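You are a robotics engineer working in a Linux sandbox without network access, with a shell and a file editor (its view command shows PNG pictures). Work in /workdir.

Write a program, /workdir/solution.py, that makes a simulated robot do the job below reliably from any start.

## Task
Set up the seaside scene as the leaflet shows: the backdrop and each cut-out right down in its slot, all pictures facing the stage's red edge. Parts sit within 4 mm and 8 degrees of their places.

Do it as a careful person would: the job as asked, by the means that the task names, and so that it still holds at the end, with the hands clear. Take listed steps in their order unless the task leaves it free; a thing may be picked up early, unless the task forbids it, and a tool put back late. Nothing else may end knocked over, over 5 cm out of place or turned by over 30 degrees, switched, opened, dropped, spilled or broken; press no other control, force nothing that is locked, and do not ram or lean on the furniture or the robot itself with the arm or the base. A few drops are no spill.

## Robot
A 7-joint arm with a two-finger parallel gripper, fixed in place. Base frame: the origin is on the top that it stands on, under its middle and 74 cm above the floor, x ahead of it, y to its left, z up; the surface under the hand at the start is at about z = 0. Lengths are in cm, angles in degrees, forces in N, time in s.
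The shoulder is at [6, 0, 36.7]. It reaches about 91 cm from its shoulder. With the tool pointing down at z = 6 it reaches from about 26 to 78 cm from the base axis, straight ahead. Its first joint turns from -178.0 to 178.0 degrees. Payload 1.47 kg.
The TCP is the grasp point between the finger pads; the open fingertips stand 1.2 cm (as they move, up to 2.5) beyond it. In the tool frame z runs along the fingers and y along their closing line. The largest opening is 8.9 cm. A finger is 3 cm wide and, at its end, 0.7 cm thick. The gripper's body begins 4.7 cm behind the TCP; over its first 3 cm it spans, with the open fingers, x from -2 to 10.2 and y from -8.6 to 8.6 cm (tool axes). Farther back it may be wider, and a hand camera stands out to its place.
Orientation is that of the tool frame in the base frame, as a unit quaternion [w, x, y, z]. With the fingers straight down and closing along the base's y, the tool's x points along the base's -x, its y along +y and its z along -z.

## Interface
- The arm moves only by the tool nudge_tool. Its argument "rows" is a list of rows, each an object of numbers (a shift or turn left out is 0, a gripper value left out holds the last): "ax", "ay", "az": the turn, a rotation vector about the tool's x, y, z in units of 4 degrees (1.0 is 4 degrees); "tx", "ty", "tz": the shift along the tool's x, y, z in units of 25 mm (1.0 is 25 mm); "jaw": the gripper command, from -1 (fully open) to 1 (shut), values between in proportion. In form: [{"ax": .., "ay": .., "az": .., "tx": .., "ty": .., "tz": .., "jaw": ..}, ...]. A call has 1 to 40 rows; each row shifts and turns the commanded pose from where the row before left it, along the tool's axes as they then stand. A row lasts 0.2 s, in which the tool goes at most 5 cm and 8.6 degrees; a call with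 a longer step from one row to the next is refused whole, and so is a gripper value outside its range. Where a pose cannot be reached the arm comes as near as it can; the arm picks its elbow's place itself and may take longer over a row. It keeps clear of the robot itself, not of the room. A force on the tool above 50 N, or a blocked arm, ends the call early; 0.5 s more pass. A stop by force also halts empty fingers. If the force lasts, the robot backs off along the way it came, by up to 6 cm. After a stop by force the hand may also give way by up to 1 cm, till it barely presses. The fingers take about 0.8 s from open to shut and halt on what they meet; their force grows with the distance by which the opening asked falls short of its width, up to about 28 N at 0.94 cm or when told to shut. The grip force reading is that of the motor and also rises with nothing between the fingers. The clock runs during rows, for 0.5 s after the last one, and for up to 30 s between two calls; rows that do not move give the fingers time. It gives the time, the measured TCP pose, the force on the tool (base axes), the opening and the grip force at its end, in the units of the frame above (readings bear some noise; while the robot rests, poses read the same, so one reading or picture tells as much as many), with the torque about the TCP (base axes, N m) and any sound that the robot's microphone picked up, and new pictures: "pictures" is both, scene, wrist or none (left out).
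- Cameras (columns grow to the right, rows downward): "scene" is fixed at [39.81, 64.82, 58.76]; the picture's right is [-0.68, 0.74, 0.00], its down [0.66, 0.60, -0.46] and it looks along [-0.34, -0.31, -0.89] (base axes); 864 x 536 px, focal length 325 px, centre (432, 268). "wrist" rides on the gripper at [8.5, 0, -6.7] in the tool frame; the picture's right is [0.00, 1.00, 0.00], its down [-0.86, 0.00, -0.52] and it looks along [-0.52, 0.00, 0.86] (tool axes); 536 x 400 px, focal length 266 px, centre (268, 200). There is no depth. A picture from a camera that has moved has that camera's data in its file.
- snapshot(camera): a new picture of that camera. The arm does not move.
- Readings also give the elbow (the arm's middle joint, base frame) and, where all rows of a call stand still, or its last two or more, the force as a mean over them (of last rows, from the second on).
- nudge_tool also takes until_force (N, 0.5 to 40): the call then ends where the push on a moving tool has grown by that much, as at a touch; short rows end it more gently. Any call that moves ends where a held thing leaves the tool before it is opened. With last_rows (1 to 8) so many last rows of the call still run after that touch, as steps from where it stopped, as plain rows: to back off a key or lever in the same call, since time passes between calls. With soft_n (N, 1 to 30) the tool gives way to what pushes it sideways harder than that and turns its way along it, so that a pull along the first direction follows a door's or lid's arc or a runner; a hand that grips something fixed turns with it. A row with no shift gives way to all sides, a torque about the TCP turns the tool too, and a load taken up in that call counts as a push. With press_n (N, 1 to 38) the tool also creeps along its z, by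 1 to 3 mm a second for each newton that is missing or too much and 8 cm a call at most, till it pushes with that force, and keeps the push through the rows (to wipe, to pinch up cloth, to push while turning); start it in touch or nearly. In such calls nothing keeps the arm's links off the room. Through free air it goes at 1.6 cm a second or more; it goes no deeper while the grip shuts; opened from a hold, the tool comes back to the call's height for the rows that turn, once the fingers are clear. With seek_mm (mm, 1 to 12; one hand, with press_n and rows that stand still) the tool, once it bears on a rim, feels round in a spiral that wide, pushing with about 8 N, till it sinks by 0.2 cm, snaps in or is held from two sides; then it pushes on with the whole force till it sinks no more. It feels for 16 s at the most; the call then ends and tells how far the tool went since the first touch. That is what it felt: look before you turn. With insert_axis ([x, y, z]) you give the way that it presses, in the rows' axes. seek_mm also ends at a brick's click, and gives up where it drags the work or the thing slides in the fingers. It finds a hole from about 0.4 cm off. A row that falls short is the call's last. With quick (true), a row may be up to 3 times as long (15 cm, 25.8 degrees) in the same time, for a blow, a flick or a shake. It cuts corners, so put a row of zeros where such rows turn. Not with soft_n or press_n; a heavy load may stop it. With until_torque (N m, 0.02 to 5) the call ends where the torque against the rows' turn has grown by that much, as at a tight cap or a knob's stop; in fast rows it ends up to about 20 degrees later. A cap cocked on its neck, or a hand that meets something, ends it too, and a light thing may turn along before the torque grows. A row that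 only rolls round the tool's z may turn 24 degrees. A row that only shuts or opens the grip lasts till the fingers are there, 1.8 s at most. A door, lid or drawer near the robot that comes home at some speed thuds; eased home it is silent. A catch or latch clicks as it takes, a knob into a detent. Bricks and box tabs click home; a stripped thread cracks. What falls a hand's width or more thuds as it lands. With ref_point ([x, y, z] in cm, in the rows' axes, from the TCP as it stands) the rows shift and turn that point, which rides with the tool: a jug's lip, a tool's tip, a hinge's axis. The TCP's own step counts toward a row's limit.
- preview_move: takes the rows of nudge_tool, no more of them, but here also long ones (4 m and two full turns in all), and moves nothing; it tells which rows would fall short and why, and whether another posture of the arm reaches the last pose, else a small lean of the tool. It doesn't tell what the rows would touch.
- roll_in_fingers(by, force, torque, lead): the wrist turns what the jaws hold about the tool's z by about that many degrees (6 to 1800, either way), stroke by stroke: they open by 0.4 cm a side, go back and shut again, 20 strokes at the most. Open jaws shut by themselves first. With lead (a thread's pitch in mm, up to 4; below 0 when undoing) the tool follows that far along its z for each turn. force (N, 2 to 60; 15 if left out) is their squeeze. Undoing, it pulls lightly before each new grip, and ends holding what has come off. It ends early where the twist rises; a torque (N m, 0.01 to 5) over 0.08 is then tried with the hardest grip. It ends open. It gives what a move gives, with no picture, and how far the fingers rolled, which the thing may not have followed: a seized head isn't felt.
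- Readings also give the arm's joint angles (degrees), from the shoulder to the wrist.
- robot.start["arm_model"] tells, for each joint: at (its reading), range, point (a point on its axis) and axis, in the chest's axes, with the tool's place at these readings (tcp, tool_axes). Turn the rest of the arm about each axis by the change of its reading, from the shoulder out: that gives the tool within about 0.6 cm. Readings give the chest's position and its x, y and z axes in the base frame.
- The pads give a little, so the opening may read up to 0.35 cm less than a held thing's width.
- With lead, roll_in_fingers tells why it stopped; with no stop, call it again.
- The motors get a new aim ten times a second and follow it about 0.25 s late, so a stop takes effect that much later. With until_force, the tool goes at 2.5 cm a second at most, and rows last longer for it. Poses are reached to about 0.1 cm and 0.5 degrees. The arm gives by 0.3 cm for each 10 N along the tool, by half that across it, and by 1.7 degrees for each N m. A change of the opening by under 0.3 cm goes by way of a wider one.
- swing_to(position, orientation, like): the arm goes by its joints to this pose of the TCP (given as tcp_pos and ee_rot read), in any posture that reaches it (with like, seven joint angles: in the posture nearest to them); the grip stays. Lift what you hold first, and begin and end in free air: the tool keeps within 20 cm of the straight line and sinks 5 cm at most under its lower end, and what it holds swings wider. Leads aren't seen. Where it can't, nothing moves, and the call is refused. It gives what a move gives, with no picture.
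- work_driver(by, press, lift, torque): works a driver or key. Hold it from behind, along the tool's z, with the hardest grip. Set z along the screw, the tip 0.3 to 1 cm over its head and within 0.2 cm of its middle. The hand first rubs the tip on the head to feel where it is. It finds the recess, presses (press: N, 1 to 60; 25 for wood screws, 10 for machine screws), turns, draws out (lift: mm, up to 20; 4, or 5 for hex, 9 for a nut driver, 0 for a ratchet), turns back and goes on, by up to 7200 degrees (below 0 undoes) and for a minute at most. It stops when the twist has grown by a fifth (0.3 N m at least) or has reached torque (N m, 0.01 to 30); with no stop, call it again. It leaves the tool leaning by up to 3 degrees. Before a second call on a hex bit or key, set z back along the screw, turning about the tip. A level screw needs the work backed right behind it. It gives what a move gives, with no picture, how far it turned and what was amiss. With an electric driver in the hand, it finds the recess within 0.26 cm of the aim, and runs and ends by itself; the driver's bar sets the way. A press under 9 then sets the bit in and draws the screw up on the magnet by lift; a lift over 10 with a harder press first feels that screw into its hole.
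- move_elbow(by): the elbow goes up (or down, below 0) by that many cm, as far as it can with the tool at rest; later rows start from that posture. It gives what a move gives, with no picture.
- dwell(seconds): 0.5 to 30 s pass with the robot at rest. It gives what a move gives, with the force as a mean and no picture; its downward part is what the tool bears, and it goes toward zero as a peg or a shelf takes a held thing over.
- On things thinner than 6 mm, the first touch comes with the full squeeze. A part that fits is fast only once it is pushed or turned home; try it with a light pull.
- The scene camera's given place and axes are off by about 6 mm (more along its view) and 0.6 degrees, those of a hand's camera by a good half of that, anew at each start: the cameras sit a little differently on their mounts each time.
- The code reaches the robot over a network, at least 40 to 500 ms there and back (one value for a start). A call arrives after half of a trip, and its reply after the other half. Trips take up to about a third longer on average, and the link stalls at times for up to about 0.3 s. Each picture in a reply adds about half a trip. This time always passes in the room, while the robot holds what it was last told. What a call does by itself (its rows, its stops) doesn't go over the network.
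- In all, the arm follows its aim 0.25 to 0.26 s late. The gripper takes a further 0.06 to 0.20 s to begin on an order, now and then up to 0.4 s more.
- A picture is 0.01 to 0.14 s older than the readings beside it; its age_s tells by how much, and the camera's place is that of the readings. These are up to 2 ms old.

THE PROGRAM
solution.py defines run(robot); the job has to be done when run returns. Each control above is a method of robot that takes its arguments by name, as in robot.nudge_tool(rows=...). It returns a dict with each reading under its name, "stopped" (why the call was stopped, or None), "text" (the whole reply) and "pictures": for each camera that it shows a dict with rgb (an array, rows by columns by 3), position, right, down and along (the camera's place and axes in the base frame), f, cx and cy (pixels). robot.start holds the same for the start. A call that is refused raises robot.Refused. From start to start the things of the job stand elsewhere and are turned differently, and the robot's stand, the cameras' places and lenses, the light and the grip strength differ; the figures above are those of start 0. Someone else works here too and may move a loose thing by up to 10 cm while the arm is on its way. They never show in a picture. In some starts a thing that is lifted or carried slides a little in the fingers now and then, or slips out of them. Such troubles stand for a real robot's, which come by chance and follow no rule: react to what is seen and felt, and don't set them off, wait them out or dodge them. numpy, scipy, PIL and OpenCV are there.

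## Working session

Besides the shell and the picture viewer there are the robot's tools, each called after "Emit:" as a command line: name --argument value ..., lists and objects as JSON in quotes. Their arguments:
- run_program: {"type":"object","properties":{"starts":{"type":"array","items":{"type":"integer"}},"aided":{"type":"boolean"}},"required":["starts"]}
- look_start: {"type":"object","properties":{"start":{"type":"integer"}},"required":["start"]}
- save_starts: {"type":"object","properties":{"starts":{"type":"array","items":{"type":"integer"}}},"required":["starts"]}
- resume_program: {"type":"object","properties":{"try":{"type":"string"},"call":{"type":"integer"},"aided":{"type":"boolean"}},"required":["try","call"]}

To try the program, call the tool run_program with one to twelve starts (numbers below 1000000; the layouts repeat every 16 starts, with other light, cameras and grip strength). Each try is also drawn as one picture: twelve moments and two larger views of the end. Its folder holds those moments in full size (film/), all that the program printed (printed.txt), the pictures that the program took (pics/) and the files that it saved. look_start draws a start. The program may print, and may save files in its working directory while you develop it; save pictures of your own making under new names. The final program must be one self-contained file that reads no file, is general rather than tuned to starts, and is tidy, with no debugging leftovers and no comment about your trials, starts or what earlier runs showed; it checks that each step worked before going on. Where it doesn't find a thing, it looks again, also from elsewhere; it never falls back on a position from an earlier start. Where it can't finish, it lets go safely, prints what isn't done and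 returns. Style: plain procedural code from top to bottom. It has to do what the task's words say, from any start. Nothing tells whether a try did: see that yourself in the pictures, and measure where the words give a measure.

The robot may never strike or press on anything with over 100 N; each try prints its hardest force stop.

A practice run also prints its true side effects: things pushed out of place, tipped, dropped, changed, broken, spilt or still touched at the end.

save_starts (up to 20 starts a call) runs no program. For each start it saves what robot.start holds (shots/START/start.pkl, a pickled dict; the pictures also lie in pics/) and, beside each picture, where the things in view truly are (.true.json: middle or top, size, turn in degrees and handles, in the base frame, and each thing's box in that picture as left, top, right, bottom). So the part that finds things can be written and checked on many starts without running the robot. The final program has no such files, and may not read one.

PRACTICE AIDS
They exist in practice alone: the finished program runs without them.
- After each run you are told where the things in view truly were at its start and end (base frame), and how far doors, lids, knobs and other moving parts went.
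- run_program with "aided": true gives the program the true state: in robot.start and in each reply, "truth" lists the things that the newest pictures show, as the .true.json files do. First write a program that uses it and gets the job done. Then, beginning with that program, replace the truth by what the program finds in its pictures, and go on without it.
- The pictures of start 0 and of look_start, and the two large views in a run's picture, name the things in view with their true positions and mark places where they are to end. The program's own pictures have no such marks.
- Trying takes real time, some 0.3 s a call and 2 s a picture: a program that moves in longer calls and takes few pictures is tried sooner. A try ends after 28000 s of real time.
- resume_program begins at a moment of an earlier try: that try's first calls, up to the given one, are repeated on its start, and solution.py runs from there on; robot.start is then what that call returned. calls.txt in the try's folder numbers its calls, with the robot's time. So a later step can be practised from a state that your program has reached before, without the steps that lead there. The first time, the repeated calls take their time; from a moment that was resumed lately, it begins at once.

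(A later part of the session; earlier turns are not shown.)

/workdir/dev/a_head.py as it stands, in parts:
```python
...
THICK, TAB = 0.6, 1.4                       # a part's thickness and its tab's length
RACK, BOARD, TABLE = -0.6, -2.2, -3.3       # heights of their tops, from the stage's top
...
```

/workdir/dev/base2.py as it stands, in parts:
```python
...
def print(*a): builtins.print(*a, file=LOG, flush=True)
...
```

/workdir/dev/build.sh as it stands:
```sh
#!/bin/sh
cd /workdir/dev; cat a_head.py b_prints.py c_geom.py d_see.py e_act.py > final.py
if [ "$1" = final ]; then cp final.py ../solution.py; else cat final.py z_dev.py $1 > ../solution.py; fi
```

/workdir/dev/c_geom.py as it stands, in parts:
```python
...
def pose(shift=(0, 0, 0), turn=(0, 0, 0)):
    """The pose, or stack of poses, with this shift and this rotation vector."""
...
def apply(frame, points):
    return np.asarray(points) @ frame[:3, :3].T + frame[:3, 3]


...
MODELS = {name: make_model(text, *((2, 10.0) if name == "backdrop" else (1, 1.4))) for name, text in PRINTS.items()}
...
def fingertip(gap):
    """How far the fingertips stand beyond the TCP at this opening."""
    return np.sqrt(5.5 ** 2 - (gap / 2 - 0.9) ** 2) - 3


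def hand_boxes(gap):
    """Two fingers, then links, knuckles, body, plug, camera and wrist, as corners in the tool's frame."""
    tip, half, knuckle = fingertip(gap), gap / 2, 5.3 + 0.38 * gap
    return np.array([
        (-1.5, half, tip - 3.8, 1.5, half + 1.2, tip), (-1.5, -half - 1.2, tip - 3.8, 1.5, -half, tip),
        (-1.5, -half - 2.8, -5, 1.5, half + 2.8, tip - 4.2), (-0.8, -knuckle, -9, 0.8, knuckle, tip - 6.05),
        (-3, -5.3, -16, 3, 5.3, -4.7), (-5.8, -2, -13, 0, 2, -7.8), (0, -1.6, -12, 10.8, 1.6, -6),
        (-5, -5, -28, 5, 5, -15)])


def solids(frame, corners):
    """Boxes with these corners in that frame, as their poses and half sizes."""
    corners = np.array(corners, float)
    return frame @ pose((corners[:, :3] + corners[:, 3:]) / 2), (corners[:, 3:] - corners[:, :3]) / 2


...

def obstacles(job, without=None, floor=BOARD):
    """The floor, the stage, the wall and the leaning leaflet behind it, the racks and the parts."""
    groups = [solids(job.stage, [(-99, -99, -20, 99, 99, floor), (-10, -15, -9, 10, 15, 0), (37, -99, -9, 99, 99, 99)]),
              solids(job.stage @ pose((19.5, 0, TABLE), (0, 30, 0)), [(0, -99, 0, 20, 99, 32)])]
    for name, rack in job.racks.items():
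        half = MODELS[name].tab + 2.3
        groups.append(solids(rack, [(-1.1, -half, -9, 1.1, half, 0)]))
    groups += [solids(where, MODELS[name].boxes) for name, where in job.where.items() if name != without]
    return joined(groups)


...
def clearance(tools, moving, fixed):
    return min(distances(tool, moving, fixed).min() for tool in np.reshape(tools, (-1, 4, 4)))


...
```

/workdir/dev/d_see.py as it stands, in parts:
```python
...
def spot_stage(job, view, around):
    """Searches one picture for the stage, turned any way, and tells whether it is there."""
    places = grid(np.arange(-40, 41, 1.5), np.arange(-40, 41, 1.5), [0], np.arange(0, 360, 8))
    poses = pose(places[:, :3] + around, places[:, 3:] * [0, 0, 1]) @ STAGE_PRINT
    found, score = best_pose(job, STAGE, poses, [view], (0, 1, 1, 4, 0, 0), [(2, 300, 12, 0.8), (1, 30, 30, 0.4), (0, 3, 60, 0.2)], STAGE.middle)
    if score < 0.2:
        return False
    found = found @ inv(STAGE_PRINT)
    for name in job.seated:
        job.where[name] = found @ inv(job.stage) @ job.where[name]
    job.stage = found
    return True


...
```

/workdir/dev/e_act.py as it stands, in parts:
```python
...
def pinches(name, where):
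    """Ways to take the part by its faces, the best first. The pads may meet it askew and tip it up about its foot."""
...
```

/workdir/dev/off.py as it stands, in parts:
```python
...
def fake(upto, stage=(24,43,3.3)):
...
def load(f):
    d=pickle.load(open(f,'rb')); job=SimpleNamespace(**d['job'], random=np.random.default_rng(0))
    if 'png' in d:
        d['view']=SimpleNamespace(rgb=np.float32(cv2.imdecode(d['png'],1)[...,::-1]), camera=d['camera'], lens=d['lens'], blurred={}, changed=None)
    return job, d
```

```bash
cd /workdir; cat dev/e_act.py
```

```text
# ---------------------------------------------------------------- planning a grip

@cache
def face_grips(name):
    """Grips with a pad on either face: a cost, the tool's pose in the part's frame, the patch held, and the kind."""
    model, grips = MODELS[name], []
    points = np.pad(model.levels[0].points, ((0, 0), (1, 0)))
    area = np.prod(model.boxes[1:, 4:] - model.boxes[1:, 1:3], axis=1).sum()
    reach = model.rim[:, 0].max()
    spots = grid(reach * np.array([0, -0.4, 0.4, -0.8, 0.8]), np.arange(model.height + 1.0, 0.9, -0.25))
    for (y, z), roll, yaw in product(spots, (0, 12, -12, 24, -24, 35, -35, 45, -45, 60, -60), (-90, 90)):
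        grip = pose((0, y, z), (roll, 0, 0)) @ pointing_down(yaw) @ pose((0, 0, -0.6))
        across, _, ahead = apply(inv(grip), points).T
        held = (abs(across) < 1.5) & (ahead < 2.4)
        if held.any() and ahead[held].min() < 1.0 and ahead[abs(across) < 3].min() > -1.7:
            overlap = min(2.4 - ahead[held].min(), 3.6)
            cost = 25 * (3.6 - overlap) + 20 * abs(y) / reach + 60 * max(0, 0.4 - held.mean() * area / 5) + 1.4 * abs(roll)
            grips.append((cost, grip, points[held], (roll, yaw)))
    return grips


def pinches(name, where):
    """Ways to take the part by its faces, the best first. The pads may meet it askew and tip it up about its foot."""
    upwards = np.sign(where[2, 0])
    leans = [0, 4, -4] if where[2, 2] > 0.999 else upwards * np.array([0, 10, 18, 25, 31, 37])
    options = []
    for (cost, grip, patch, kind), lean in product(face_grips(name), leans):
        low, high = patch[:, 2].min(), patch[:, 2].max()
        take = turned(where, (0, 0, (low + high) / 2), (0, lean, 0)) @ grip
        if tilt(take) < 68:
            gap = THICK + 1 + max(0, (high - low) * np.sin(np.radians(abs(lean))) - 0.3)
            tipping = [turned(turned(where, (0, 0, -TAB), (0, lean * share, 0)), (0, 0, (low + high) / 2), (0, lean * (1 - share), 0)) @ grip
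                       for share in (0.33, 0.67, 1)] if lean else []
            cost += 0.7 * tilt(take) + 1.5 * abs(lean) + 35 * bool(lean) + 0.2 * abs(wrist_turn(take))
            options.append(SimpleNamespace(cost=cost, take=take, tipping=tipping, held=inv(grip), width=THICK, gap=gap, kind=(*kind, lean)))
    return sorted(options, key=lambda way: way.cost)


def spans(name, where):
    """Ways to take a part that lies, with the fingertips on two opposite edges, the best first."""
    model, options = MODELS[name], []
    for angle in range(0, 360, 15):
        facing = pose(turn=(0, 90 * np.sign(where[2, 0]), 0)) @ pointing_down(angle)
        along, across, _ = apply(inv(facing), np.pad(model.rim, ((0, 0), (1, 0)))).T
        for spot in np.arange(along.min() + 1, along.max() - 1, 0.3):
            touched, swept = abs(along - spot) < 1.2, abs(along - spot) < 1.75
            low, high = across[touched].min(), across[touched].max()
            one, other = along[touched & (across < low + 0.12)], along[touched & (across > high - 0.12)]
            shared = min(one.max(), other.max()) - max(one.min(), other.min())
            if np.ptp(across[swept]) < high - low + 0.15 and high - low < 7.3 and shared > -0.1 * (high - low):
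                grip = facing @ pose((spot, (low + high) / 2, THICK / 2 - 0.12 - fingertip(high - low)))
                take = where @ grip
                cost = -15 * min(shared, 1.5) + 4 * abs(spot - along.mean()) + 0.1 * abs(wrist_turn(take))
                options.append(SimpleNamespace(cost=cost, take=take, tipping=[], held=inv(grip), width=high - low, gap=high - low + 1.2, kind=angle))
    return sorted(options, key=lambda way: way.cost)


def plan(job, name, where, options, goals):
    """The first of these ways of taking the part by which it can be brought to one of the goals; None if there is none."""
    model = MODELS[name]
    lowest = apply(inv(job.stage) @ where, np.pad(model.rim, ((0, 0), (1, 0))))[:, 2].min()
    fixed, itself = obstacles(job, name, TABLE if lowest < BOARD - 0.3 else BOARD), solids(where, model.boxes)
    failed = []
    for way in options:
        hand = solids(np.eye(4), hand_boxes(way.gap))
        room = 0.3 if way.width == THICK else -0.15
        way.approach = way.take @ pose((0, 0, -5.5 if way.width == THICK else -3))
        if failed.count(way.kind) > 1 or len(failed) > 100 or clearance(way.take, hand, fixed) < room \
                or clearance([*path(way.approach, way.take, 2), *way.tipping], hand, fixed) < room \
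                or clearance(way.take, (hand[0][2:], hand[1][2:]), itself) < 0.2:
            continue
        endings = []
        for goal in goals:
            depths = [0] if way.width > THICK else [TAB] if model.tab > 2 else [TAB, 1.1, 0.85, 0.65]
            puts = [(goal, depth, raised(goal, max(depths) - depth) @ inv(way.held)) for depth in depths]
            ending_hand = solids(np.eye(4), hand_boxes(way.width + 1))
            endings += [ending for ending in puts if clearance(ending[2], ending_hand, fixed) > min(room, 0.25)][:1]
            if len(endings) == 3:
                break
        if not endings:
            continue
        last = (way.tipping or [way.take])[-1]
        lowest = apply(last @ way.held, np.pad(model.rim, ((0, 0), (1, 0))))[:, 2].min()
        way.lifted = raised(last, max(3, job.stage[2, 3] + 2.5 - lowest))
        way.coming = route(job, job.aim, way.approach, hand, joined([fixed, itself]))
        taking = [way.take, last, way.lifted]
        if way.coming is not None and in_reach(job, way.coming + taking):
            for way.goal, way.depth, put in endings:
                load = joined([solids(np.eye(4), hand_boxes(way.width)), solids(way.held, model.boxes)])
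                way.carrying = route(job, way.lifted, raised(put, way.depth + 2.5), load, fixed)
                if way.carrying is not None and in_reach(job, way.coming + taking + way.carrying + [put, put @ pose((0, 0, -5))]):
                    return way
        failed.append(way.kind)
    return None


def spare_slots(job, name):
    """Free slots in which the part can stand for a while, either way round, the nearest first."""
    itself, others = solids(np.eye(4), MODELS[name].boxes[1:]), obstacles(job, name)
    free = [slot for slot, half in zip(slots(job), [half for *_, half in SLOTS] + [MODELS[other].tab for other in job.racks])
            if half >= MODELS[name].tab and clearance(raised(slot, 0.5), itself, others) > 0.2 and norm((slot - job.where[name])[:2, 3]) > 1]
    free.sort(key=lambda slot: norm((slot - job.where[name])[:3, 3]))
    return [slot @ pose(turn=(0, 0, turn)) for slot in free for turn in (0, 180)]


def ledges(job, name):
    """Poses in which the part lies on the stage with its top end over the rim, and from which it can be taken upright."""
    model, where = MODELS[name], job.where[name]
    itself, others = solids(np.eye(4), model.boxes), obstacles(job, name)
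    overhang = min(0.45 * model.height + 0.1, 3.2)
    side = np.sign(where[2, 0])
    rims = [(-10, y, 0) for y in (0, 4, -4, 8, -8, 11, -11)] + [(x, 15 * end, -90 * end) for end in (1, -1) for x in (-6, -2, 2)]
    poses = [job.stage @ pose((x, y, THICK / 2), (0, 0, turn + 90 - 90 * side)) @ pose(turn=(0, -90 * side, 0)) @ pose((0, 0, overhang - model.height))
             for x, y, turn in (rims if model.tab < 2 else rims[:1])]
    for ledge in sorted(poses, key=lambda ledge: norm(turn_of(inv(where) @ ledge)) + 3 * norm((ledge - where)[:2, 3])):
        if clearance(raised(ledge, 0.6), itself, others) > 0.5 and plan(job, name, ledge, pinches(name, ledge)[:400], [place_of(job, name)] + spare_slots(job, name)):
            yield ledge


# ---------------------------------------------------------------- taking and putting

def holds(job, way):
    return abs(job.gap - way.width) < (0.25 if way.width == THICK else 0.7)


def take(job, way):
    """Grips the part and draws it up; tells whether it is in the fingers."""
    if not follow(job, way.coming):
        return False
    set_gap(job, way.gap)
    move(job, way.approach)
    arrived = move(job, way.take @ pose((0, 0, -0.8)), 0.5, until_force=4)
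    job.aim = job.tool
    if not (arrived and move(job, way.take, 0.4, until_force=4)):
        if norm((job.tool - way.take)[:3, 3]) > 0.5:
            return False
        move(job, job.tool @ pose((0, 0, fingertip(way.gap) - fingertip(way.width) - 0.05)))
    held = inv(job.tool) @ way.take @ way.held
    way.held[[0, 2], 3] = held[[0, 2], 3]
    way.held[:3, :3] = (pose(turn=turn_of(held @ inv(way.held)) * [0, 1, 0]) @ way.held)[:3, :3]
    set_gap(job, 0)
    for tool in way.tipping:
        move(job, tool, 0.5)
    return holds(job, way) and move(job, raised(job.aim, 2), 0.5, until_force=15) and follow(job, [way.lifted], 2) and holds(job, way)


def lower(job, way, part, step=0.3):
    """Lowers the held part to that pose, or till it touches something; gives the pose that it has then."""
    move(job, part @ inv(way.held), step, until_force=5)
    return job.tool @ way.held


def feel_tab(job, model, way, slot):
    """Touches the bare top beside the slot with each corner of the tab, to learn how the part has slid in the fingers."""
    corner, heights = model.tab - 0.2, []
    swing = 12 if model.tab < 2 else 7
    dip = corner * np.sin(np.radians(swing))
    for side in (-1, 1):
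        part = slot @ pose((-1.2 if slot[2, 3] > job.stage[2, 3] - 0.1 else -0.75, 0, 2.5 + 2 * dip), (-side * swing, 0, 0)) @ pose((0, 0, TAB))
        if not (move(job, part @ inv(way.held), 2) and holds(job, way)):
            return
        touched = lower(job, way, raised(part, -3.5 - dip))
        heights.append(apply(inv(slot) @ touched, (0, side * corner, -TAB))[2])
        move(job, raised(job.tool, 1.5), 1)
    angle = np.clip(np.degrees((heights[0] - heights[1]) / (2 * corner)), -12, 12)
    if holds(job, way):
        way.held = turned(way.held @ pose((0, 0, -np.mean(heights))), apply(inv(way.held), (0, 0, 1)), (angle, 0, 0))


def wiggle(job):
    """Bears down lightly and circles, so that a tab that rests on the bevel of the mouth slides in."""
    angles = np.linspace(0, 4 * np.pi, 17)
    offsets = np.column_stack([0.13 * np.cos(angles), 0.2 * np.sin(angles), np.linspace(-0.1, -0.28, len(angles))])
    poses = [job.tool, *(pose(offsets) @ job.tool), raised(job.tool, -0.28)]
    note(job, job.robot.nudge_tool(rows=rows_along(poses)))
    job.aim = poses[-1]


def push_in(job, way, slot):
    """One try to bring the tab down into the slot; gives how deep it went."""
    def depth():
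        return TAB - (inv(slot) @ job.tool @ way.held)[2, 3]

    move(job, raised(slot, TAB + 2.2) @ inv(way.held), 2)
    lower(job, way, raised(slot, TAB + 0.35), 0.5)
    if not job.reply["stopped"]:
        for _ in range(3):
            job.aim = job.tool
            if norm((inv(slot) @ job.tool @ way.held)[:2, 3]) > 0.06:
                move(job, raised(slot, TAB + 0.35) @ inv(way.held))
        job.aim = job.tool
        lower(job, way, raised(slot, TAB - way.depth), 0.4)
    if -0.15 < depth() < min(way.depth - 0.15, 1.0) and holds(job, way):
        wiggle(job)
        lower(job, way, raised(job.aim @ way.held, min(0, depth() - way.depth)))
    return depth()


def insert(job, name, way, upright):
    """Brings the tab into the slot, trying beside it if it bears on the rim; tells whether it went in."""
    model, on_stage = MODELS[name], way.goal[2, 3] > job.stage[2, 3] - 0.1
    spot, slot = inv(job.stage) @ way.goal, way.goal
    beside = [(0, 0), (0, 0), (0, 0.35), (0, -0.35), (0.3, 0), (-0.3, 0), (0, 0), (0, 0.7), (0, -0.7), (0.3, 0.4), (-0.3, -0.4),
              (0.3, -0.4), (-0.3, 0.4), (0, 0), (0.6, 0), (-0.6, 0), (0, 1.05), (0, -1.05)]
    if not upright:
        feel_tab(job, model, way, slot)
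    for attempt, offset in enumerate(beside):
        if on_stage and holds(job, way):
            move(job, raised(slot, TAB + 2.5) @ inv(way.held), 2, rest=1, pictures="wrist")
            follow_stage(job, newest_view(job))
            slot = job.stage @ spot
        if not holds(job, way):
            return False
        depth = push_in(job, way, slot @ pose((*offset, 0)))
        if not holds(job, way):
            return False
        if depth > min(way.depth - 0.15, 1.0):
            job.where[name] = slot
            return True
        move(job, raised(job.tool, max(depth, 0) + 2), 1)
        if attempt % 6 == 0 or abs(depth - 0.1) > 0.3:
            feel_tab(job, model, way, slot)
    return False


def let_go(job, width):
    """Eases the fingers so that the part settles between them, opens them and draws the hand back."""
    set_gap(job, width + 0.35)
    note(job, job.robot.dwell(seconds=0.5))
    set_gap(job, width + 1)
    move(job, job.aim @ pose((0, 0, -5)), 1.5, until_force=10)
    move(job, raised(job.aim, 3), 2)
    set_gap(job, OPEN)


def carry_out(job, name, way):
    """Takes the part and puts it where the plan says; gives the point where it left the fingers."""
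    upright = job.where[name][2, 2] > 0.99
    taken = take(job, way)
    if taken and follow(job, way.carrying, 2.5) and way.width == THICK:
        done = insert(job, name, way, upright)
    else:
        done = False
    if not done and holds(job, way):
        job.where[name] = lower(job, way, raised(job.aim @ way.held, -12))
    point = apply(job.tool @ way.held, MODELS[name].middle)
    let_go(job, max(way.width, job.gap) if taken else way.gap - 1)
    return point


def drag(job, name, goal):
    """Presses on the lying part with the fingertips and slides it to the goal; tells whether there was a way to."""
    model, where = MODELS[name], job.where[name]
    gap, fixed = 6.0 if model.tab > 2 else OPEN, obstacles(job, name)
    hand = solids(np.eye(4), hand_boxes(gap))
    start, end = apply(where, model.middle), apply(goal, model.middle)
    turn = (heading(goal[:3, 1]) - heading(where[:3, 1]) + 180) % 360 - 180
    corner = start + job.stage[:3, 1] * (job.stage[:3, 1] @ (end - start))
    for yaw in sorted(range(-180, 180, 30), key=lambda yaw: abs(wrist_turn(pose(start) @ pointing_down(yaw + turn / 2)))):
        ways = [pose(point + (0, 0, THICK / 2 + fingertip(gap))) @ pointing_down(yaw + extra) for point, extra in [(start, 0), (corner, turn), (end, turn)]]
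        coming = route(job, job.aim, raised(ways[0], 4), hand, joined([fixed, solids(where, model.boxes)]))
        sliding = [tool for a, b in zip(ways, ways[1:]) for tool in path(a, raised(b, a[2, 3] - b[2, 3]), 1.5)[1:]]
        if coming is not None and clearance(sliding, hand, fixed) > 0.1 and in_reach(job, coming + ways) and follow(job, coming):
            set_gap(job, gap)
            move(job, raised(ways[0], -2), 0.3, until_force=3)
            for a, b in zip(ways, ways[1:]):
                move(job, raised(b, job.aim[2, 3] - b[2, 3]), 0.6, press_n=4)
                job.aim = job.tool
            move(job, raised(job.tool, 6), 2)
            set_gap(job, OPEN)
            job.where[name] = goal
            return True
    return False


def bring(job, name):
    """Takes the part a step towards its slot: into it, into a spare slot, or, if it lies flat, onto the stage's rim.

    Gives the point where it was left, or None if there is no way to move it.
    """
    lift_elbow(job)
    where = job.where[name]
    options = pinches(name, where)
    way = plan(job, name, where, options, [place_of(job, name)]) or plan(job, name, where, options, spare_slots(job, name))
    if way is None and where[2, 2] < 0.9:
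        goals = list(islice(ledges(job, name), 3))
        way = plan(job, name, where, spans(name, where), goals)
        if way is None:
            return next((apply(goal, MODELS[name].middle) for goal in goals if drag(job, name, goal)), None)
    return way and carry_out(job, name, way)


def set_up(job, name):
    """Finds the part, brings it to its slot and checks it there, again and again if it slips; tells whether it is seated."""
    before, around = survey(job), job.stage[:3, 3]
    for _ in range(10):
        if not (name in job.where and locate(job, name) or search(job, name, around, before)):
            return False
        around = bring(job, name)
        if around is None:
            return False
        if norm((job.where[name] - place_of(job, name))[:3, 3]) < 0.5 and is_seated(job, name):
            job.seated.add(name)
            return True
    return False


def run(robot):
    job = SimpleNamespace(robot=robot, random=np.random.default_rng(0), mount=np.eye(4), tint=np.ones(3, np.float32),
                          calibrated=False, stage=pose((99, 0, 3.3)), where={}, racks={}, seated=set())
    note(job, robot.start)
    job.aim = job.tool
    job.camera = inv(job.tool) @ newest_view(job).camera
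    move(job, raised(job.tool, max(0, 36 - job.tool[2, 3])))
    set_gap(job, OPEN)
    if not find_stage(job):
        print("Not done: the stage was not found, so nothing was set up.")
        return
    find_racks(job)
    for name in LEAFLET:
        if not set_up(job, name):
            break
    move(job, raised(job.aim, 6))
    missing = [name for name in LEAFLET if name not in job.seated]
    print("Not done: " + ", ".join(missing) if missing else "The scene is set up.")
```

```bash
cd /workdir; cat dev/z_dev.py; cut -c1-200 dev/b_prints.py | head -60; cat dev/off.py; cat /tmp/p.py
```

```text
# ======== development tracing (not part of the final program)
import builtins, time, traceback
LOG = open('log.txt', 'w')
np.set_printoptions(precision=2, suppress=True, linewidth=200)
TRUTH = {}
def log(*a): builtins.print(*a, file=LOG, flush=True)
def fmt(m): return f"{m[:3, 3]} r{np.round(turn_of(m), 1)}"
def tru(name):
    t = next((t for n, t in TRUTH.items() if name in n), None)
    return '' if t is None else f"| true {t['centre']} yaw {t['yaw']} tilt {t['tilt']} foot {t['foot_top_z'][0]}"
def mid(name, m): return apply(m, (0, 0, (MODELS[name].height - TAB) / 2))
def wrap(fname, show):
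    f = globals()[fname]
    def g(*a, **k):
        t = time.time(); r = f(*a, **k)
        s = show(r, *a, **k)
        if s is not None: log(f"[{CALLS[0]} t{a[0].reply['clock']:.0f} {time.time() - t:.0f}s] {fname} {s}")
        return r
    globals()[fname] = g
CALLS = [0]
class Counting:
    def __init__(self, robot): self._r = robot; self.start = robot.start; self.Refused = robot.Refused
    def __getattr__(self, n):
        f = getattr(self._r, n)
        def g(**k):
            r = f(**k); CALLS[0] += 1
            for t in r.get('truth', []): TRUTH[t['name']] = t
            if n == 'preview_move' and not r['text'].startswith('every'): log('      preview', r['text'][:130])
            return r
        return g
wrap('move', lambda r, job, goal, *a, **k: None if r else f"STOP {job.tool[:3, 3]} want {goal[:3, 3]} F {job.reply['contact_force']} gap {job.gap} {(job.reply['stopped'] or '')[:70]}")
wrap('look', lambda r, job, target, b, e, d, *a: f"{target} b{b:.0f} e{e} d{d} {'tcp ' + str(job.tool[:3, 3]) if r else 'NONE'}")
wrap('fit_stage', lambda r, job, views, calibrate=False: f"{r} {fmt(job.stage)} {fmt(job.mount) if calibrate else ''} {tru('stage')[:30]}")
wrap('best_pose', lambda r, job, model, poses, views, *a: None if model is not STAGE and np.size(poses) > 1000 and np.size(poses) < 1e6 and r[1] < 0.17 else f"{next((n for n in MODELS if MODELS[n] is model), 'stage')} {fmt(r[0])} {r[1]:.3f}")
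wrap('locate', lambda r, job, name: f"{name} {r} {mid(name, job.where[name])} {tru(name)}")
wrap('search', lambda r, job, name, around: f"{name} {r} around {around}")
wrap('plan', lambda r, job, name, goals: f"{name} {len(goals)} goals " + ('NONE' if r is None else f"grip {inv(r.held)[:3, 3]} w {r.width:.1f} tilt {tilt(r.take):.0f} depth {r.depth} goal {fmt(r.goal)} carry {[np.round(w[:3, 3], 1).tolist() for w in r.carrying]}"))
wrap('take', lambda r, job, name, way: f"{name} {r} gap {job.gap}")
wrap('lower', lambda r, job, way, part, depth, *a: f"{fmt(r)} gap {job.gap} F {job.reply['contact_force']} {tru(NOW[0])}")
wrap('feel_tab', lambda r, job, model, way, slot: f"FELT tab {apply(job.tool @ way.held, (0, 0, -TAB))} mid {mid(NOW[0], job.tool @ way.held)} r{turn_of(job.tool @ way.held)} {tru(NOW[0])}")
wrap('insert', lambda r, job, name, way: f"{name} {r}")
wrap('is_seated', lambda r, job, name: f"{name} {r} {tru(name)}")
NOW = ['']
import pickle, os
_newest_view = newest_view
def state(job): return {k: v for k, v in vars(job).items() if k not in ('robot', 'reply', 'random')}
def newest_view(job):
    v = _newest_view(job); v.id = CALLS[0]
    pickle.dump(dict(png=cv2.imencode('.png', job.reply['pictures']['wrist']['rgb'][..., ::-1])[1], camera=v.camera, lens=v.lens, truth=dict(TRUTH), seen=[t['name'] for t in job.reply.get('truth', [])], job=state(job), now=NOW[0]), open(f'view_{v.id:04d}.pkl', 'wb'))
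    return v
MOVES = open('moves.txt', 'w')
_move = move
def move(job, goal, *a, **k):
    before = job.aim; r = _move(job, goal, *a, **k)
    builtins.print(CALLS[0], job.reply['clock'], int(r), *before.ravel(), *goal.ravel(), *job.tool.ravel(), file=MOVES, flush=True)
    return r
_plan = plan
def plan(job, name, goals):
    pickle.dump(dict(job=state(job), name=name, goals=goals), open(f'plan_{CALLS[0]:04d}.pkl', 'wb'))
    return _plan(job, name, goals)
_set_up = set_up
def set_up(job, name):
    NOW[0] = name; log('=====', name); r = _set_up(job, name); log('RESULT', name, r); return r
_run = run
def run(robot):
    try: _run(Counting(robot))
    except Exception: log(traceback.format_exc()); raise
# Shapes in mm, as seen from the front, from the middle of the line where the part meets its tab. The first
# shape of a part is its outline. "|" starts a right half that is mirrored, "o" an oval (middle, half axes).
PRINTS = {
    "backdrop": """white | 135,0 135,130; sky | 135,53 135,130; haze | 135,53 135,85; sea | 135,17 135,53
        sand | 135,0 135,17; hill 41,53 50,65 75,72 100,74 115,82 135,85 135,53; yellow o -42,105 10,10
        white o -98,111 22,8; white o 6,87 22,8; white o 93,113 22,8""",
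    "lighthouse": """white | 23.5,0 22,4 18,7 13,10 9.5,71 12,71 12,77 8,77 8,85 10,86 1.5,97
        black | 22.5,0 20,4 13,7.5 0,9; black | 3,8 3,16; red | 11.5,17 11,28; red | 10,39 9.5,50
        red | 8,61 7.5,72; black | 11,72 11,76; sand | 6.5,76 6.5,86; red | 8.5,86 0,95""",
    "balloon": """white | 21,0 20,3 15,5.5 7.5,7.5 7.5,13 10,30 24.5,52 27,60 27.5,67 26,76 21.5,84 15,90 5,94.5
        orange | 8,30 22.5,52 26,64 24.5,75 20,83 14,89 3,93; yellow | 6,30 16,52 19.5,65 17.5,78 12,88 3,92
        orange | 4,30 11,52 12.5,65 11.5,78 2,92; red | 1.5,30 4.5,60 4,80 1,92; brown | 6,4 6,14""",
    "pine tree": """white | 20.5,0 19,3 13,6 5,7.5 5,11 27,13 27,15 17,27 21.5,29 21.5,31 14.5,43 16.5,46 11,58 12,61 2,89
        green | 3,12.5 25.5,14 11.5,29 20.5,30 9,46 15.5,46 8,60 10.5,60 0,86.5; hill | 19,0 17,3 10,5.5 0,6
        brown | 3.5,6 3.5,12.5""",
    "sailing boat": """white 26,0 26,4 24,6.5 28.5,14 27.5,17 5.5,62 11,66 0,71 -2,70 -2,60 -29,16 -29,13 -24,6.5 -26,4 -26,0
        red | 21.5,4 26,12; blue | 25,0 24,4.5; blue 1.5,30 19.5,30 17,35 1.5,35; brown | 1,15 1,68
        red 1,63 9.5,66 1,69""",
    "beach hut": """white | 22.5,0 22.5,4 21.5,5 21.5,32 26.5,35.5 26,37.5 1.5,60; black | 22,33.5 25,36 0,58
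        blue | 20.5,3 20.5,35 0,52; haze | 16.5,3 16.5,38; blue | 14,3 14,38; haze | 11,3 11,38; blue | 8,3 8,38
        white | 7,3 7,32; haze | 4,21 4,29; white o 0,42 3.5,3.5; brown | 21,0 21,3.5""",
    "camper van": """white 27.5,0 27.5,3.5 23.5,5.5 28.5,8 28.5,20 27,26 20,37 10,38.5 9,41.5 -22.5,41.5 -24,37 -28,33.5 -28.5,8 -23.5,5.5 -27.5,3.5 -27.5,0
        teal 27,8 27,19 25.5,25 19.5,35 -25,35 -27,32 -27,8; white | 27,17 27,19; sand | 26,0 26,3
        haze -23,23 -13,23 -13,32 -23,32; haze -10,23 0,23 0,32 -10,32; haze 6,23 23.5,23 19,32 6,32
        black o -15.5,8 6,6; black o 15.5,8 6,6; white o -15.5,8 2.7,2.7; white o 15.5,8 2.7,2.7""",
    "sandcastle": """white 27.5,0 26,3 22.5,6.5 22.5,27.5 8.5,29.5 8.5,33.5 4,36 10.5,40 0,45 -2,44 -2,36.5 -8.5,34 -8.5,29.5 -22.5,27.5 -22.5,6.5 -26,3 -27.5,0
        sand | 26,0 21,6 21,26 11,26 11,18 7,18 7,32; brown | 4,2.5 3.5,9 0,13; brown o -16,16.5 1.2,2.7
        brown o 16,16.5 1.2,2.7; red 0,37 8.5,40 0,43""",
    "parasol": """white 24.5,0 23,3 16.5,6 16,13 11,16.5 2.5,18 2.5,28 28.5,29.5 27.5,35 23,42.5 14,49 2.5,51.5 2.5,55 -2.5,55 -2.5,51.5 -14,49 -23,42.5 -27.5,35 -28.5,29.5 -2.5,28 -2.5,8 -13,7 -22,4 
        pink | 27,31 26,35 21.5,42 13,47.5 0,50; white | 18.5,31 16,40 9,47 0,50; pink | 9.5,31 8,40 4.5,47 0,50
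        sand | 23,0 20,3 12,5.5 0,6; yellow o 10,9 5.3,5.3; blue o 10,9 2,5; black | 0.6,6 0.6,31""",
}


import sys, pickle, glob, time
sys.path.insert(0,'/workdir/dev')
import final as F
from final import *
np.set_printoptions(precision=2, suppress=True, linewidth=200)
RACKS={'backdrop':(15,18),'lighthouse':(5.5,-29),'sailing boat':(5.5,-21.5),'sandcastle':(-4.5,-29),'beach hut':(-4.5,-21.5),'balloon':(3.5,21.5),'pine tree':(3.5,29),'camper van':(-5.5,21.5),'parasol':(-5.5,29)}
def fake(upto, stage=(24,43,3.3)):
    job=SimpleNamespace(random=np.random.default_rng(0), mount=np.eye(4), tint=np.ones(3,np.float32), calibrated=True, stage=pose(stage), where={}, racks={}, seated=set())
    job.aim=job.tool=pose((stage[0]-3,stage[1],24))@pointing_down(-60)
    done=True
    for n in LEAFLET:
        job.racks[n]=job.stage@pose((*RACKS[n],RACK))
        if n==upto: done=False
        job.where[n]=place_of(job,n) if done else job.racks[n]
        if done: job.seated.add(n)
    return job
def fmt(m): return f"{m[:3, 3]} r{np.round(turn_of(m), 1)}"
def load(f):
    d=pickle.load(open(f,'rb')); job=SimpleNamespace(**d['job'], random=np.random.default_rng(0))
    if 'png' in d:
        d['view']=SimpleNamespace(rgb=np.float32(cv2.imdecode(d['png'],1)[...,::-1]), camera=d['camera'], lens=d['lens'], blurred={}, changed=None)
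    return job, d
from off import *
F.in_reach=lambda job,ways: True
def show(w): return None if w is None else f"grip {inv(w.held)[:3,3]} kind {w.kind} w {w.width:.1f} gap {w.gap:.1f} tilt {tilt(w.take):.0f} take {w.take[:3,3]} goal {fmt(w.goal)} d {w.depth} n {len(w.carrying)}"
for name in LEAFLET:
    job=fake(name); t=time.time(); w=plan(job,name,job.where[name],pinches(name,job.where[name]),[place_of(job,name)]); print(name,f'{time.time()-t:.1f}s',show(w))
    for side in (1,-1):
        job.where[name]=job.stage@pose((-13,-22,BOARD+0.3))@pose(turn=(0,0,40))@pose(turn=(0,-90*side,0)) if name!='backdrop' else job.stage@pose((8,3,.3))@pose(turn=(0,0,90-90*side))@pose(turn=(0,-90*side,0))
        t=time.time(); L=list(islice(ledges(job,name),2)); 
        print('   side',side,f'{time.time()-t:.1f}s',[ (inv(job.stage)@l)[:2,3] for l in L], show(plan(job,name,L[0],pinches(name,L[0]),[place_of(job,name)]))[:70] if L else None, len(spans(name,job.where[name])))
```

```bash
cd /workdir; python3 - <<'E'
import json,glob
for f in sorted(glob.glob('shots/*/pics/*scene*.true.json'))[:20]:
    d=json.load(open(f))
    d=d if isinstance(d,list) else d.get('things',d)
    print(f, [(t['name'],t.get('centre'),t.get('size')) for t in d if 'stage' in t['name'] or 'board' in t['name'] or 'tray' in t['name'] or 'base' in t['name']])
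print([t['name'] for t in d])
E
ls runs | tail -30; ls runs/017_start19 | head -30
```

```text
shots/0/pics/000_scene.true.json [('slotted stage', [24.0, 43.0, 2.2], [30.0, 20.0, 2.2]), ('cut-out board', [27.5, 43.0, 2.1], [72.0, 29.0, 4.2])]
shots/1/pics/000_scene.true.json [('slotted stage', [24.0, 43.0, 2.2], [30.0, 20.0, 2.2]), ('cut-out board', [27.5, 43.0, 2.1], [72.0, 29.0, 4.2])]
shots/10/pics/000_scene.true.json [('slotted stage', [24.0, 43.0, 2.2], [30.0, 20.0, 2.2]), ('cut-out board', [27.5, 43.0, 2.1], [72.0, 29.0, 4.2])]
shots/11/pics/000_scene.true.json [('cut-out board', [27.5, 43.0, 2.1], [72.0, 29.0, 4.2]), ('slotted stage', [24.0, 43.0, 2.2], [30.0, 20.0, 2.2])]
shots/12/pics/000_scene.true.json []
shots/13/pics/000_scene.true.json [('slotted stage', [24.0, 43.0, 2.2], [30.0, 20.0, 2.2]), ('cut-out board', [27.5, 43.0, 2.1], [72.0, 29.0, 4.2])]
shots/14/pics/000_scene.true.json [('slotted stage', [24.0, 43.0, 2.2], [30.0, 20.0, 2.2]), ('cut-out board', [27.5, 43.0, 2.1], [72.0, 29.0, 4.2])]
shots/15/pics/000_scene.true.json [('slotted stage', [24.0, 43.0, 2.2], [30.0, 20.0, 2.2]), ('cut-out board', [27.5, 43.0, 2.1], [72.0, 29.0, 4.2])]
shots/2/pics/000_scene.true.json [('slotted stage', [24.0, 43.0, 2.2], [30.0, 20.0, 2.2])]
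shots/3/pics/000_scene.true.json [('slotted stage', [24.0, 28.0, 2.2], [30.0, 20.0, 2.2]), ('cut-out board', [27.5, 28.0, 2.1], [72.0, 29.0, 4.2])]
shots/4/pics/000_scene.true.json [('slotted stage', [24.0, 43.0, 2.2], [30.0, 20.0, 2.2]), ('cut-out board', [27.5, 43.0, 2.1], [72.0, 29.0, 4.2])]
shots/5/pics/000_scene.true.json [('slotted stage', [29.0, 38.0, 2.2], [30.0, 20.0, 2.2]), ('cut-out board', [32.5, 38.0, 2.1], [72.0, 29.0, 4.2])]
shots/6/pics/000_scene.true.json [('cut-out board', [27.5, 43.0, 2.1], [72.0, 29.0, 4.2]), ('slotted stage', [24.0, 43.0, 2.2], [30.0, 20.0, 2.2])]
shots/7/pics/000_scene.true.json [('slotted stage', [29.0, 38.0, 2.2], [30.0, 20.0, 2.2]), ('cut-out board', [32.5, 38.0, 2.1], [72.0, 29.0, 4.2])]
shots/8/pics/000_scene.true.json [('slotted stage', [24.0, 43.0, 2.2], [30.0, 20.0, 2.2]), ('cut-out board', [27.5, 43.0, 2.1], [72.0, 29.0, 4.2])]
shots/9/pics/000_scene.true.json [('slotted stage', [24.0, 43.0, 2.2], [30.0, 20.0, 2.2]), ('cut-out board', [27.5, 43.0, 2.1], [72.0, 29.0, 4.2])]
['seaside backdrop', 'lighthouse cut-out', 'balloon cut-out', 'pine tree cut-out', 'sailing boat cut-out', 'beach hut cut-out', 'camper van cut-out', 'sandcastle cut-out', 'parasol cut-out', 'slotted stage', 'cut-out board']
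010_start21
010_start22
011_start0
012_start0
012_start13
013_start1
013_start10
013_start11
013_start12
013_start2
013_start3
013_start4
013_start5
013_start6
013_start7
013_start8
013_start9
014_start12
014_start8
014_start9
015_start0
015_start3
016_start1
016_start2
016_start3
016_start5
017_start1
017_start12
017_start19
017_start7
calls.txt
film
film.png
log.txt
moves.txt
pics
plan_0042.pkl
plan_0077.pkl
plan_0111.pkl
plan_0146.pkl
plan_0196.pkl
plan_0294.pkl
plan_0317.pkl
plan_0394.pkl
plan_0492.pkl
plan_0499.pkl
plan_0534.pkl
printed.txt
solution.py
view_0000.pkl
view_0005.pkl
view_0008.pkl
view_0011.pkl
view_0014.pkl
view_0017.pkl
view_0020.pkl
view_0023.pkl
view_0026.pkl
view_0029.pkl
view_0035.pkl
```

View /workdir/start0/pics/000_scene.png

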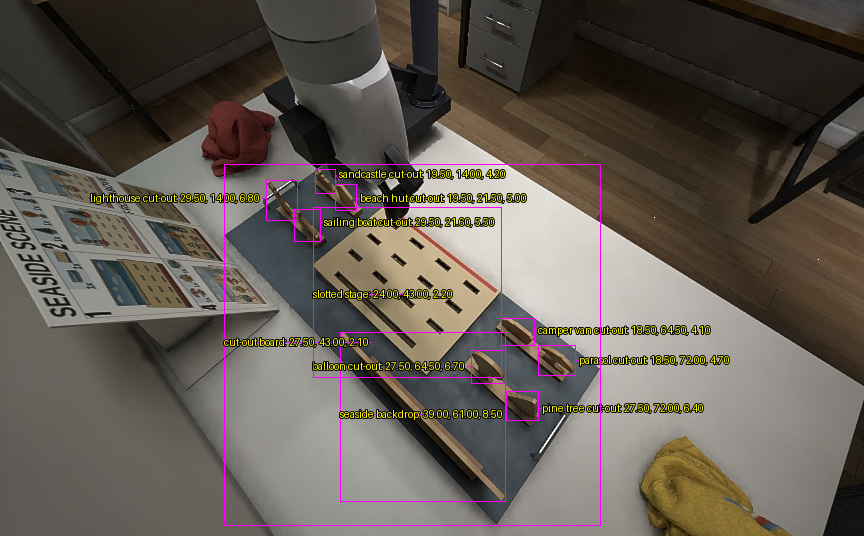

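```bash
cd /workdir; python3 - <<'E'
import re
p='dev/c_geom.py'; s=open(p).read()
s=s.replace('''def obstacles(job, without=None, floor=BOARD):
    """The floor, the stage, the wall and the leaning leaflet behind it, the racks and the parts."""
    groups = [solids(job.stage, [(-99, -99, -20, 99, 99, floor), (-10, -15, -9, 10, 15, 0), (37, -99, -9, 99, 99, 99)]),
              solids(job.stage @ pose((19.5, 0, TABLE), (0, 30, 0)), [(0, -99, 0, 20, 99, 32)])]
''','''def obstacles(job, without=None):
    """The table, the board with its handles, the wall, the leaning leaflet, the stage, the racks and the parts."""
    groups = [solids(job.site, [(-99, -99, -20, 99, 99, TABLE), (-11, -36, -9, 18, 36, BOARD), (37, -99, -9, 99, 99, 99),
                                (-2, 33.5, -9, 9, 35.5, 0.9), (-2, -35.5, -9, 9, -33.5, 0.9)]),
              solids(job.site @ pose((19.5, 0, TABLE), (0, 30, 0)), [(0, -99, 0, 20, 99, 32)]),
              solids(job.stage, [(-10, -15, -9, 10, 15, 0)])]
''')
s=s.replace('''    """Two fingers, then links, knuckles, body, plug, camera and wrist, as corners in the tool's frame."""
    tip, half, knuckle = fingertip(gap), gap / 2, 5.3 + 0.38 * gap
    return np.array([
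        (-1.5, half, tip - 3.8, 1.5, half + 1.2, tip), (-1.5, -half - 1.2, tip - 3.8, 1.5, -half, tip),
''','''    """Two pads, two fingers, then links, knuckles, body, plug, camera and wrist, as corners in the tool's frame."""
    tip, half, knuckle = fingertip(gap), gap / 2, 5.3 + 0.38 * gap
    return np.array([
        (-1.5, half, tip - 1.5, 1.5, half + 0.8, tip), (-1.5, -half - 0.8, tip - 1.5, 1.5, -half, tip),
        (-1.5, half, tip - 3.8, 1.5, half + 1.2, tip - 1.5), (-1.5, -half - 1.2, tip - 3.8, 1.5, -half, tip - 1.5),
''')
open(p,'w').write(s)
p='dev/e_act.py'; s=open(p).read()
s=s.replace('''    lowest = apply(inv(job.stage) @ where, np.pad(model.rim, ((0, 0), (1, 0))))[:, 2].min()
    fixed, itself = obstacles(job, name, TABLE if lowest < BOARD - 0.3 else BOARD), solids(where, model.boxes)
''','''    fixed, itself = obstacles(job, name), solids(where, model.boxes)
''')
s=s.replace("(hand[0][2:], hand[1][2:])","(hand[0][4:], hand[1][4:])")
s=s.replace("calibrated=False, stage=pose((99, 0, 3.3)), where","calibrated=False, stage=pose((99, 0, 3.3)), site=pose((99, 0, 3.3)), where")
open(p,'w').write(s)
p='dev/d_see.py'; s=open(p).read()
s=s.replace('''    job.stage = found
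    return True
''','''    job.stage, job.site = found, job.site if job.calibrated else found
    return True
''')
open(p,'w').write(s)
p='dev/off.py'; s=open(p).read()
s=s.replace("stage=pose(stage), where","stage=pose(stage), site=pose(stage), where")
s=s.replace("    if 'png' in d:","    job.site=getattr(job,'site',job.stage)\n    if 'png' in d:")
open(p,'w').write(s)
E
dev/build.sh final; cat > /tmp/p2.py <<'E'
from off import *
import collections
F.in_reach=lambda job,ways: True
for name in ['pine tree','camper van','backdrop']:
  for side in (1,-1):
    job=fake(name); model=MODELS[name]
    overhang = min(0.45 * model.height + 0.1, 3.2)
    ledge=job.stage @ pose((-10, 0, THICK / 2), (0, 0, 90 - 90 * side)) @ pose(turn=(0, -90 * side, 0)) @ pose((0, 0, overhang - model.height))
    opts=pinches(name,ledge); fixed=obstacles(job,name); itself=solids(ledge,model.boxes)
    ok=[]
    for i,w in enumerate(opts):
        hand=solids(np.eye(4),hand_boxes(w.gap))
        if clearance(w.take,hand,fixed)>0.2: ok.append(i)
    print(name,side,len(opts),len(ok),ok[:5])
    for i in ok[:3]:
        w=opts[i]; hand=solids(np.eye(4),hand_boxes(w.gap))
        print('   ',w.kind,inv(w.held)[:3,3],f'gap {w.gap:.1f} cost {w.cost:.0f}',(inv(job.stage)@w.take)[:3,3], clearance(w.tipping,hand,fixed).round(2), clearance(w.take,(hand[0][4:],hand[1][4:]),itself).round(2))
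E
dev/py /tmp/p2.py
```

```text
pine tree 1 2096 364 [56, 58, 84, 94, 100]
    (0, -90, np.float64(37.0)) [0. 0. 8.] gap 3.0 cost 145 [-12.12   0.     0.84] 0.87 1.02
    (0, -90, np.float64(31.0)) [0.   0.   8.25] gap 2.7 cost 147 [-12.4    0.     0.83] 0.82 1.15
    (0, -90, np.float64(37.0)) [0.   0.   8.25] gap 2.9 cost 152 [-12.34   0.     0.92] 1.04 1.23
pine tree -1 2096 364 [56, 58, 84, 94, 100]
    (0, 90, np.float64(-37.0)) [-0. -0.  8.] gap 3.0 cost 145 [-12.12   0.     0.84] 0.87 1.02
    (0, 90, np.float64(-31.0)) [-0.   -0.    8.25] gap 2.7 cost 147 [-12.4    0.     0.83] 0.82 1.15
    (0, 90, np.float64(-37.0)) [-0.   -0.    8.25] gap 2.9 cost 152 [-12.34   0.     0.92] 1.04 1.23
camper van 1 2136 318 [233, 255, 304, 324, 340]
    (0, -90, np.float64(31.0)) [0.  0.  4.5] gap 2.3 cost 164 [-12.12   0.     1.01] 0.42 2.05
    (0, -90, np.float64(25.0)) [0.   0.   4.75] gap 2.0 cost 166 [-12.43   0.     0.93] 0.48 2.26
    (0, -90, np.float64(37.0)) [0.  0.  4.5] gap 2.5 cost 169 [-12.04   0.     1.13] 0.62 2.09
camper van -1 2136 318 [239, 261, 310, 330, 349]
    (0, 90, np.float64(-31.0)) [-0.  -0.   4.5] gap 2.3 cost 164 [-12.12   0.     1.01] 0.42 2.05
    (0, 90, np.float64(-25.0)) [-0.   -0.    4.75] gap 2.0 cost 166 [-12.43   0.     0.93] 0.48 2.26
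    (0, 90, np.float64(-37.0)) [-0.  -0.   4.5] gap 2.5 cost 169 [-12.04   0.     1.13] 0.62 2.09
backdrop 1 1616 512 [72, 74, 79, 81, 82]
    (0, -90, np.float64(37.0)) [ 0.   0.  12.1] gap 2.7 cost 149 [-12.14   0.     0.77] 1.08 0.98
    (0, -90, np.float64(37.0)) [ 0.   5.4 12.1] gap 3.1 cost 149 [-12.14   5.4    0.77] 1.1 0.99
    (0, -90, np.float64(31.0)) [ 0.    0.   12.35] gap 2.5 cost 151 [-12.4    0.     0.83] 0.99 1.15
backdrop -1 1616 512 [75, 79, 81, 83, 87]
    (0, 90, np.float64(-37.0)) [-0.  -0.  12.1] gap 2.7 cost 149 [-12.14   0.     0.77] 1.08 0.98
    (0, 90, np.float64(-37.0)) [-0.   5.4 12.1] gap 3.1 cost 150 [-12.14  -5.4    0.77] 1.1 0.99
    (0, 90, np.float64(-31.0)) [-0.   -0.   12.35] gap 2.5 cost 151 [-12.4    0.     0.83] 0.99 1.15
```

```bash
cd /workdir; sed -i 's/pinches(name, ledge)\[:400\]/pinches(name, ledge)/' dev/e_act.py; dev/build.sh final; time dev/py /tmp/p.py
```

```text
backdrop 1.7s grip [ 0.   0.  11.6] kind (0, -90, 0) w 0.6 gap 1.6 tilt 0 take [39.  61.  14.3] goal [32.  43.   3.3] r[0. 0. 0.] d 1.4 n 1
   side 1 0.9s [array([-0.2,  0. ])] grip [ 0.    0.   12.35] kind (0, -90, np.float64(37.0)) w 0.6 gap 2.7 0
   side -1 1.0s [array([-0.2,  0. ])] grip [-0.   -0.   12.35] kind (0, 90, np.float64(-37.0)) w 0.6 gap 2.7 0
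pine tree 2.5s grip [0. 0. 9.] kind (0, -90, 0) w 0.6 gap 1.6 tilt 0 take [27.5 72.  11.7] goal [27.  32.5  3.3] r[0. 0. 0.] d 0.65 n 3
   side 1 3.2s [array([ -4.3, -11. ]), array([-4.3, -8. ])] grip [0. 0. 9.] kind (0, -90, np.float64(31.0)) w 0.6 gap 2.3 tilt 59  96
   side -1 16.3s [array([ -4.3, -11. ]), array([-4.3, -8. ])] grip [-0. -0.  9.] kind (0, 90, np.float64(-31.0)) w 0.6 gap 2.3 tilt  96
balloon 2.5s grip [0.   0.   9.05] kind (0, -90, 0) w 0.6 gap 1.6 tilt 0 take [27.5  64.5  11.75] goal [27.  39.5  3.3] r[0. 0. 0.] d 0.65 n 1
   side 1 4.4s [array([ -3.75, -11.  ]), array([-3.75, -8.  ])] grip [0.   0.   9.05] kind (0, -90, np.float64(31.0)) w 0.6 gap 2.7 ti 170
   side -1 12.7s [array([-6.  , -8.75]), array([ -3.75, -11.  ])] grip [-0.   -2.2   9.55] kind (0, 90, np.float64(-37.0)) w 0.6 gap 2.4 170
lighthouse 2.2s grip [0.   0.   9.05] kind (0, -90, 0) w 0.6 gap 1.6 tilt 0 take [29.5  14.   11.75] goal [27.  53.5  3.3] r[0. 0. 0.] d 0.65 n 3
   side 1 3.1s [array([ -3.5, -11. ]), array([-3.5, -8. ])] grip [0.   0.   9.05] kind (0, -90, np.float64(37.0)) w 0.6 gap 3.0 ti 65
   side -1 13.7s [array([ -3.5, -11. ]), array([-3.5, -8. ])] grip [-0.   -0.    9.05] kind (0, 90, np.float64(-37.0)) w 0.6 gap 3.0 64
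beach hut 1.8s grip [0.   0.   4.85] kind (0, -90, 0) w 0.6 gap 1.6 tilt 0 take [19.5  21.5   7.55] goal [22.  32.5  3.3] r[0. 0. 0.] d 0.65 n 1
   side 1 2.7s [array([ -6.8, -11. ]), array([-6.8, -8. ])] grip [0.  0.  5.6] kind (0, -90, np.float64(37.0)) w 0.6 gap 3.0 tilt  140
   side -1 5.8s [array([-2. , 11.8]), array([ -6. , -11.8])] grip [-0.   -2.12  5.85] kind (0, 90, np.float64(-37.0)) w 0.6 gap 2.4 140
sailing boat 1.5s grip [0.  0.  5.7] kind (0, -90, 0) w 0.6 gap 1.6 tilt 0 take [29.5 21.5  8.4] goal [22.  46.5  3.3] r[0. 0. 0.] d 1.4 n 3
   side 1 2.4s [array([ -6.1, -11. ]), array([-6.1, -8. ])] grip [0.   0.   6.45] kind (0, -90, np.float64(37.0)) w 0.6 gap 3.0 ti 113
   side -1 7.8s [array([ -6.1, -11. ]), array([-6.1, -8. ])] grip [-0.   -0.    6.45] kind (0, 90, np.float64(-37.0)) w 0.6 gap 3.0 113
sandcastle 1.4s grip [0.  0.  3.1] kind (0, -90, 0) w 0.6 gap 1.6 tilt 0 take [19.5 14.   5.8] goal [17.  46.5  3.3] r[0. 0. 0.] d 0.65 n 1
   side 1 2.6s [array([ -7.62, -11.  ]), array([-7.62, -8.  ])] grip [0.   0.   4.85] kind (0, -90, np.float64(31.0)) w 0.6 gap 2.3 ti 167
   side -1 5.4s [array([-2.  , 12.62]), array([ -6.  , -12.62])] grip [-0.  -1.1  5.1] kind (0, 90, np.float64(-37.0)) w 0.6 gap 2.3 ti 167
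parasol 2.2s grip [0.  0.  4.1] kind (0, -90, 0) w 0.6 gap 1.6 tilt 0 take [18.5 72.   6.8] goal [17.  39.5  3.3] r[0. 0. 0.] d 1.4 n 3
   side 1 3.0s [array([ -7.07, -11.  ]), array([-7.07, -8.  ])] grip [0.   0.   5.35] kind (0, -90, np.float64(37.0)) w 0.6 gap 2.7 ti 211
   side -1 6.4s [array([-2.  , 12.08]), array([ -6.  , -12.07])] grip [-0.   -1.14  6.1 ] kind (0, 90, np.float64(-37.0)) w 0.6 gap 2.3 211
camper van 1.4s grip [0. 0. 3.] kind (0, -90, 0) w 0.6 gap 1.6 tilt 0 take [18.5 64.5  5.7] goal [17.  53.5  3.3] r[0. 0. 0.] d 1.4 n 1
   side 1 4.0s [array([ -7.82, -11.  ]), array([ -6.  , -12.82])] grip [0.  0.  4.5] kind (0, -90, np.float64(37.0)) w 0.6 gap 2.5 tilt  240
   side -1 5.3s [array([-2.  , 12.82]), array([ -6.  , -12.82])] grip [-0.   -0.    4.75] kind (0, 90, np.float64(-37.0)) w 0.6 gap 2.3 240
real	2m28.978s
user	2m28.924s
sys	0m0.236s
```

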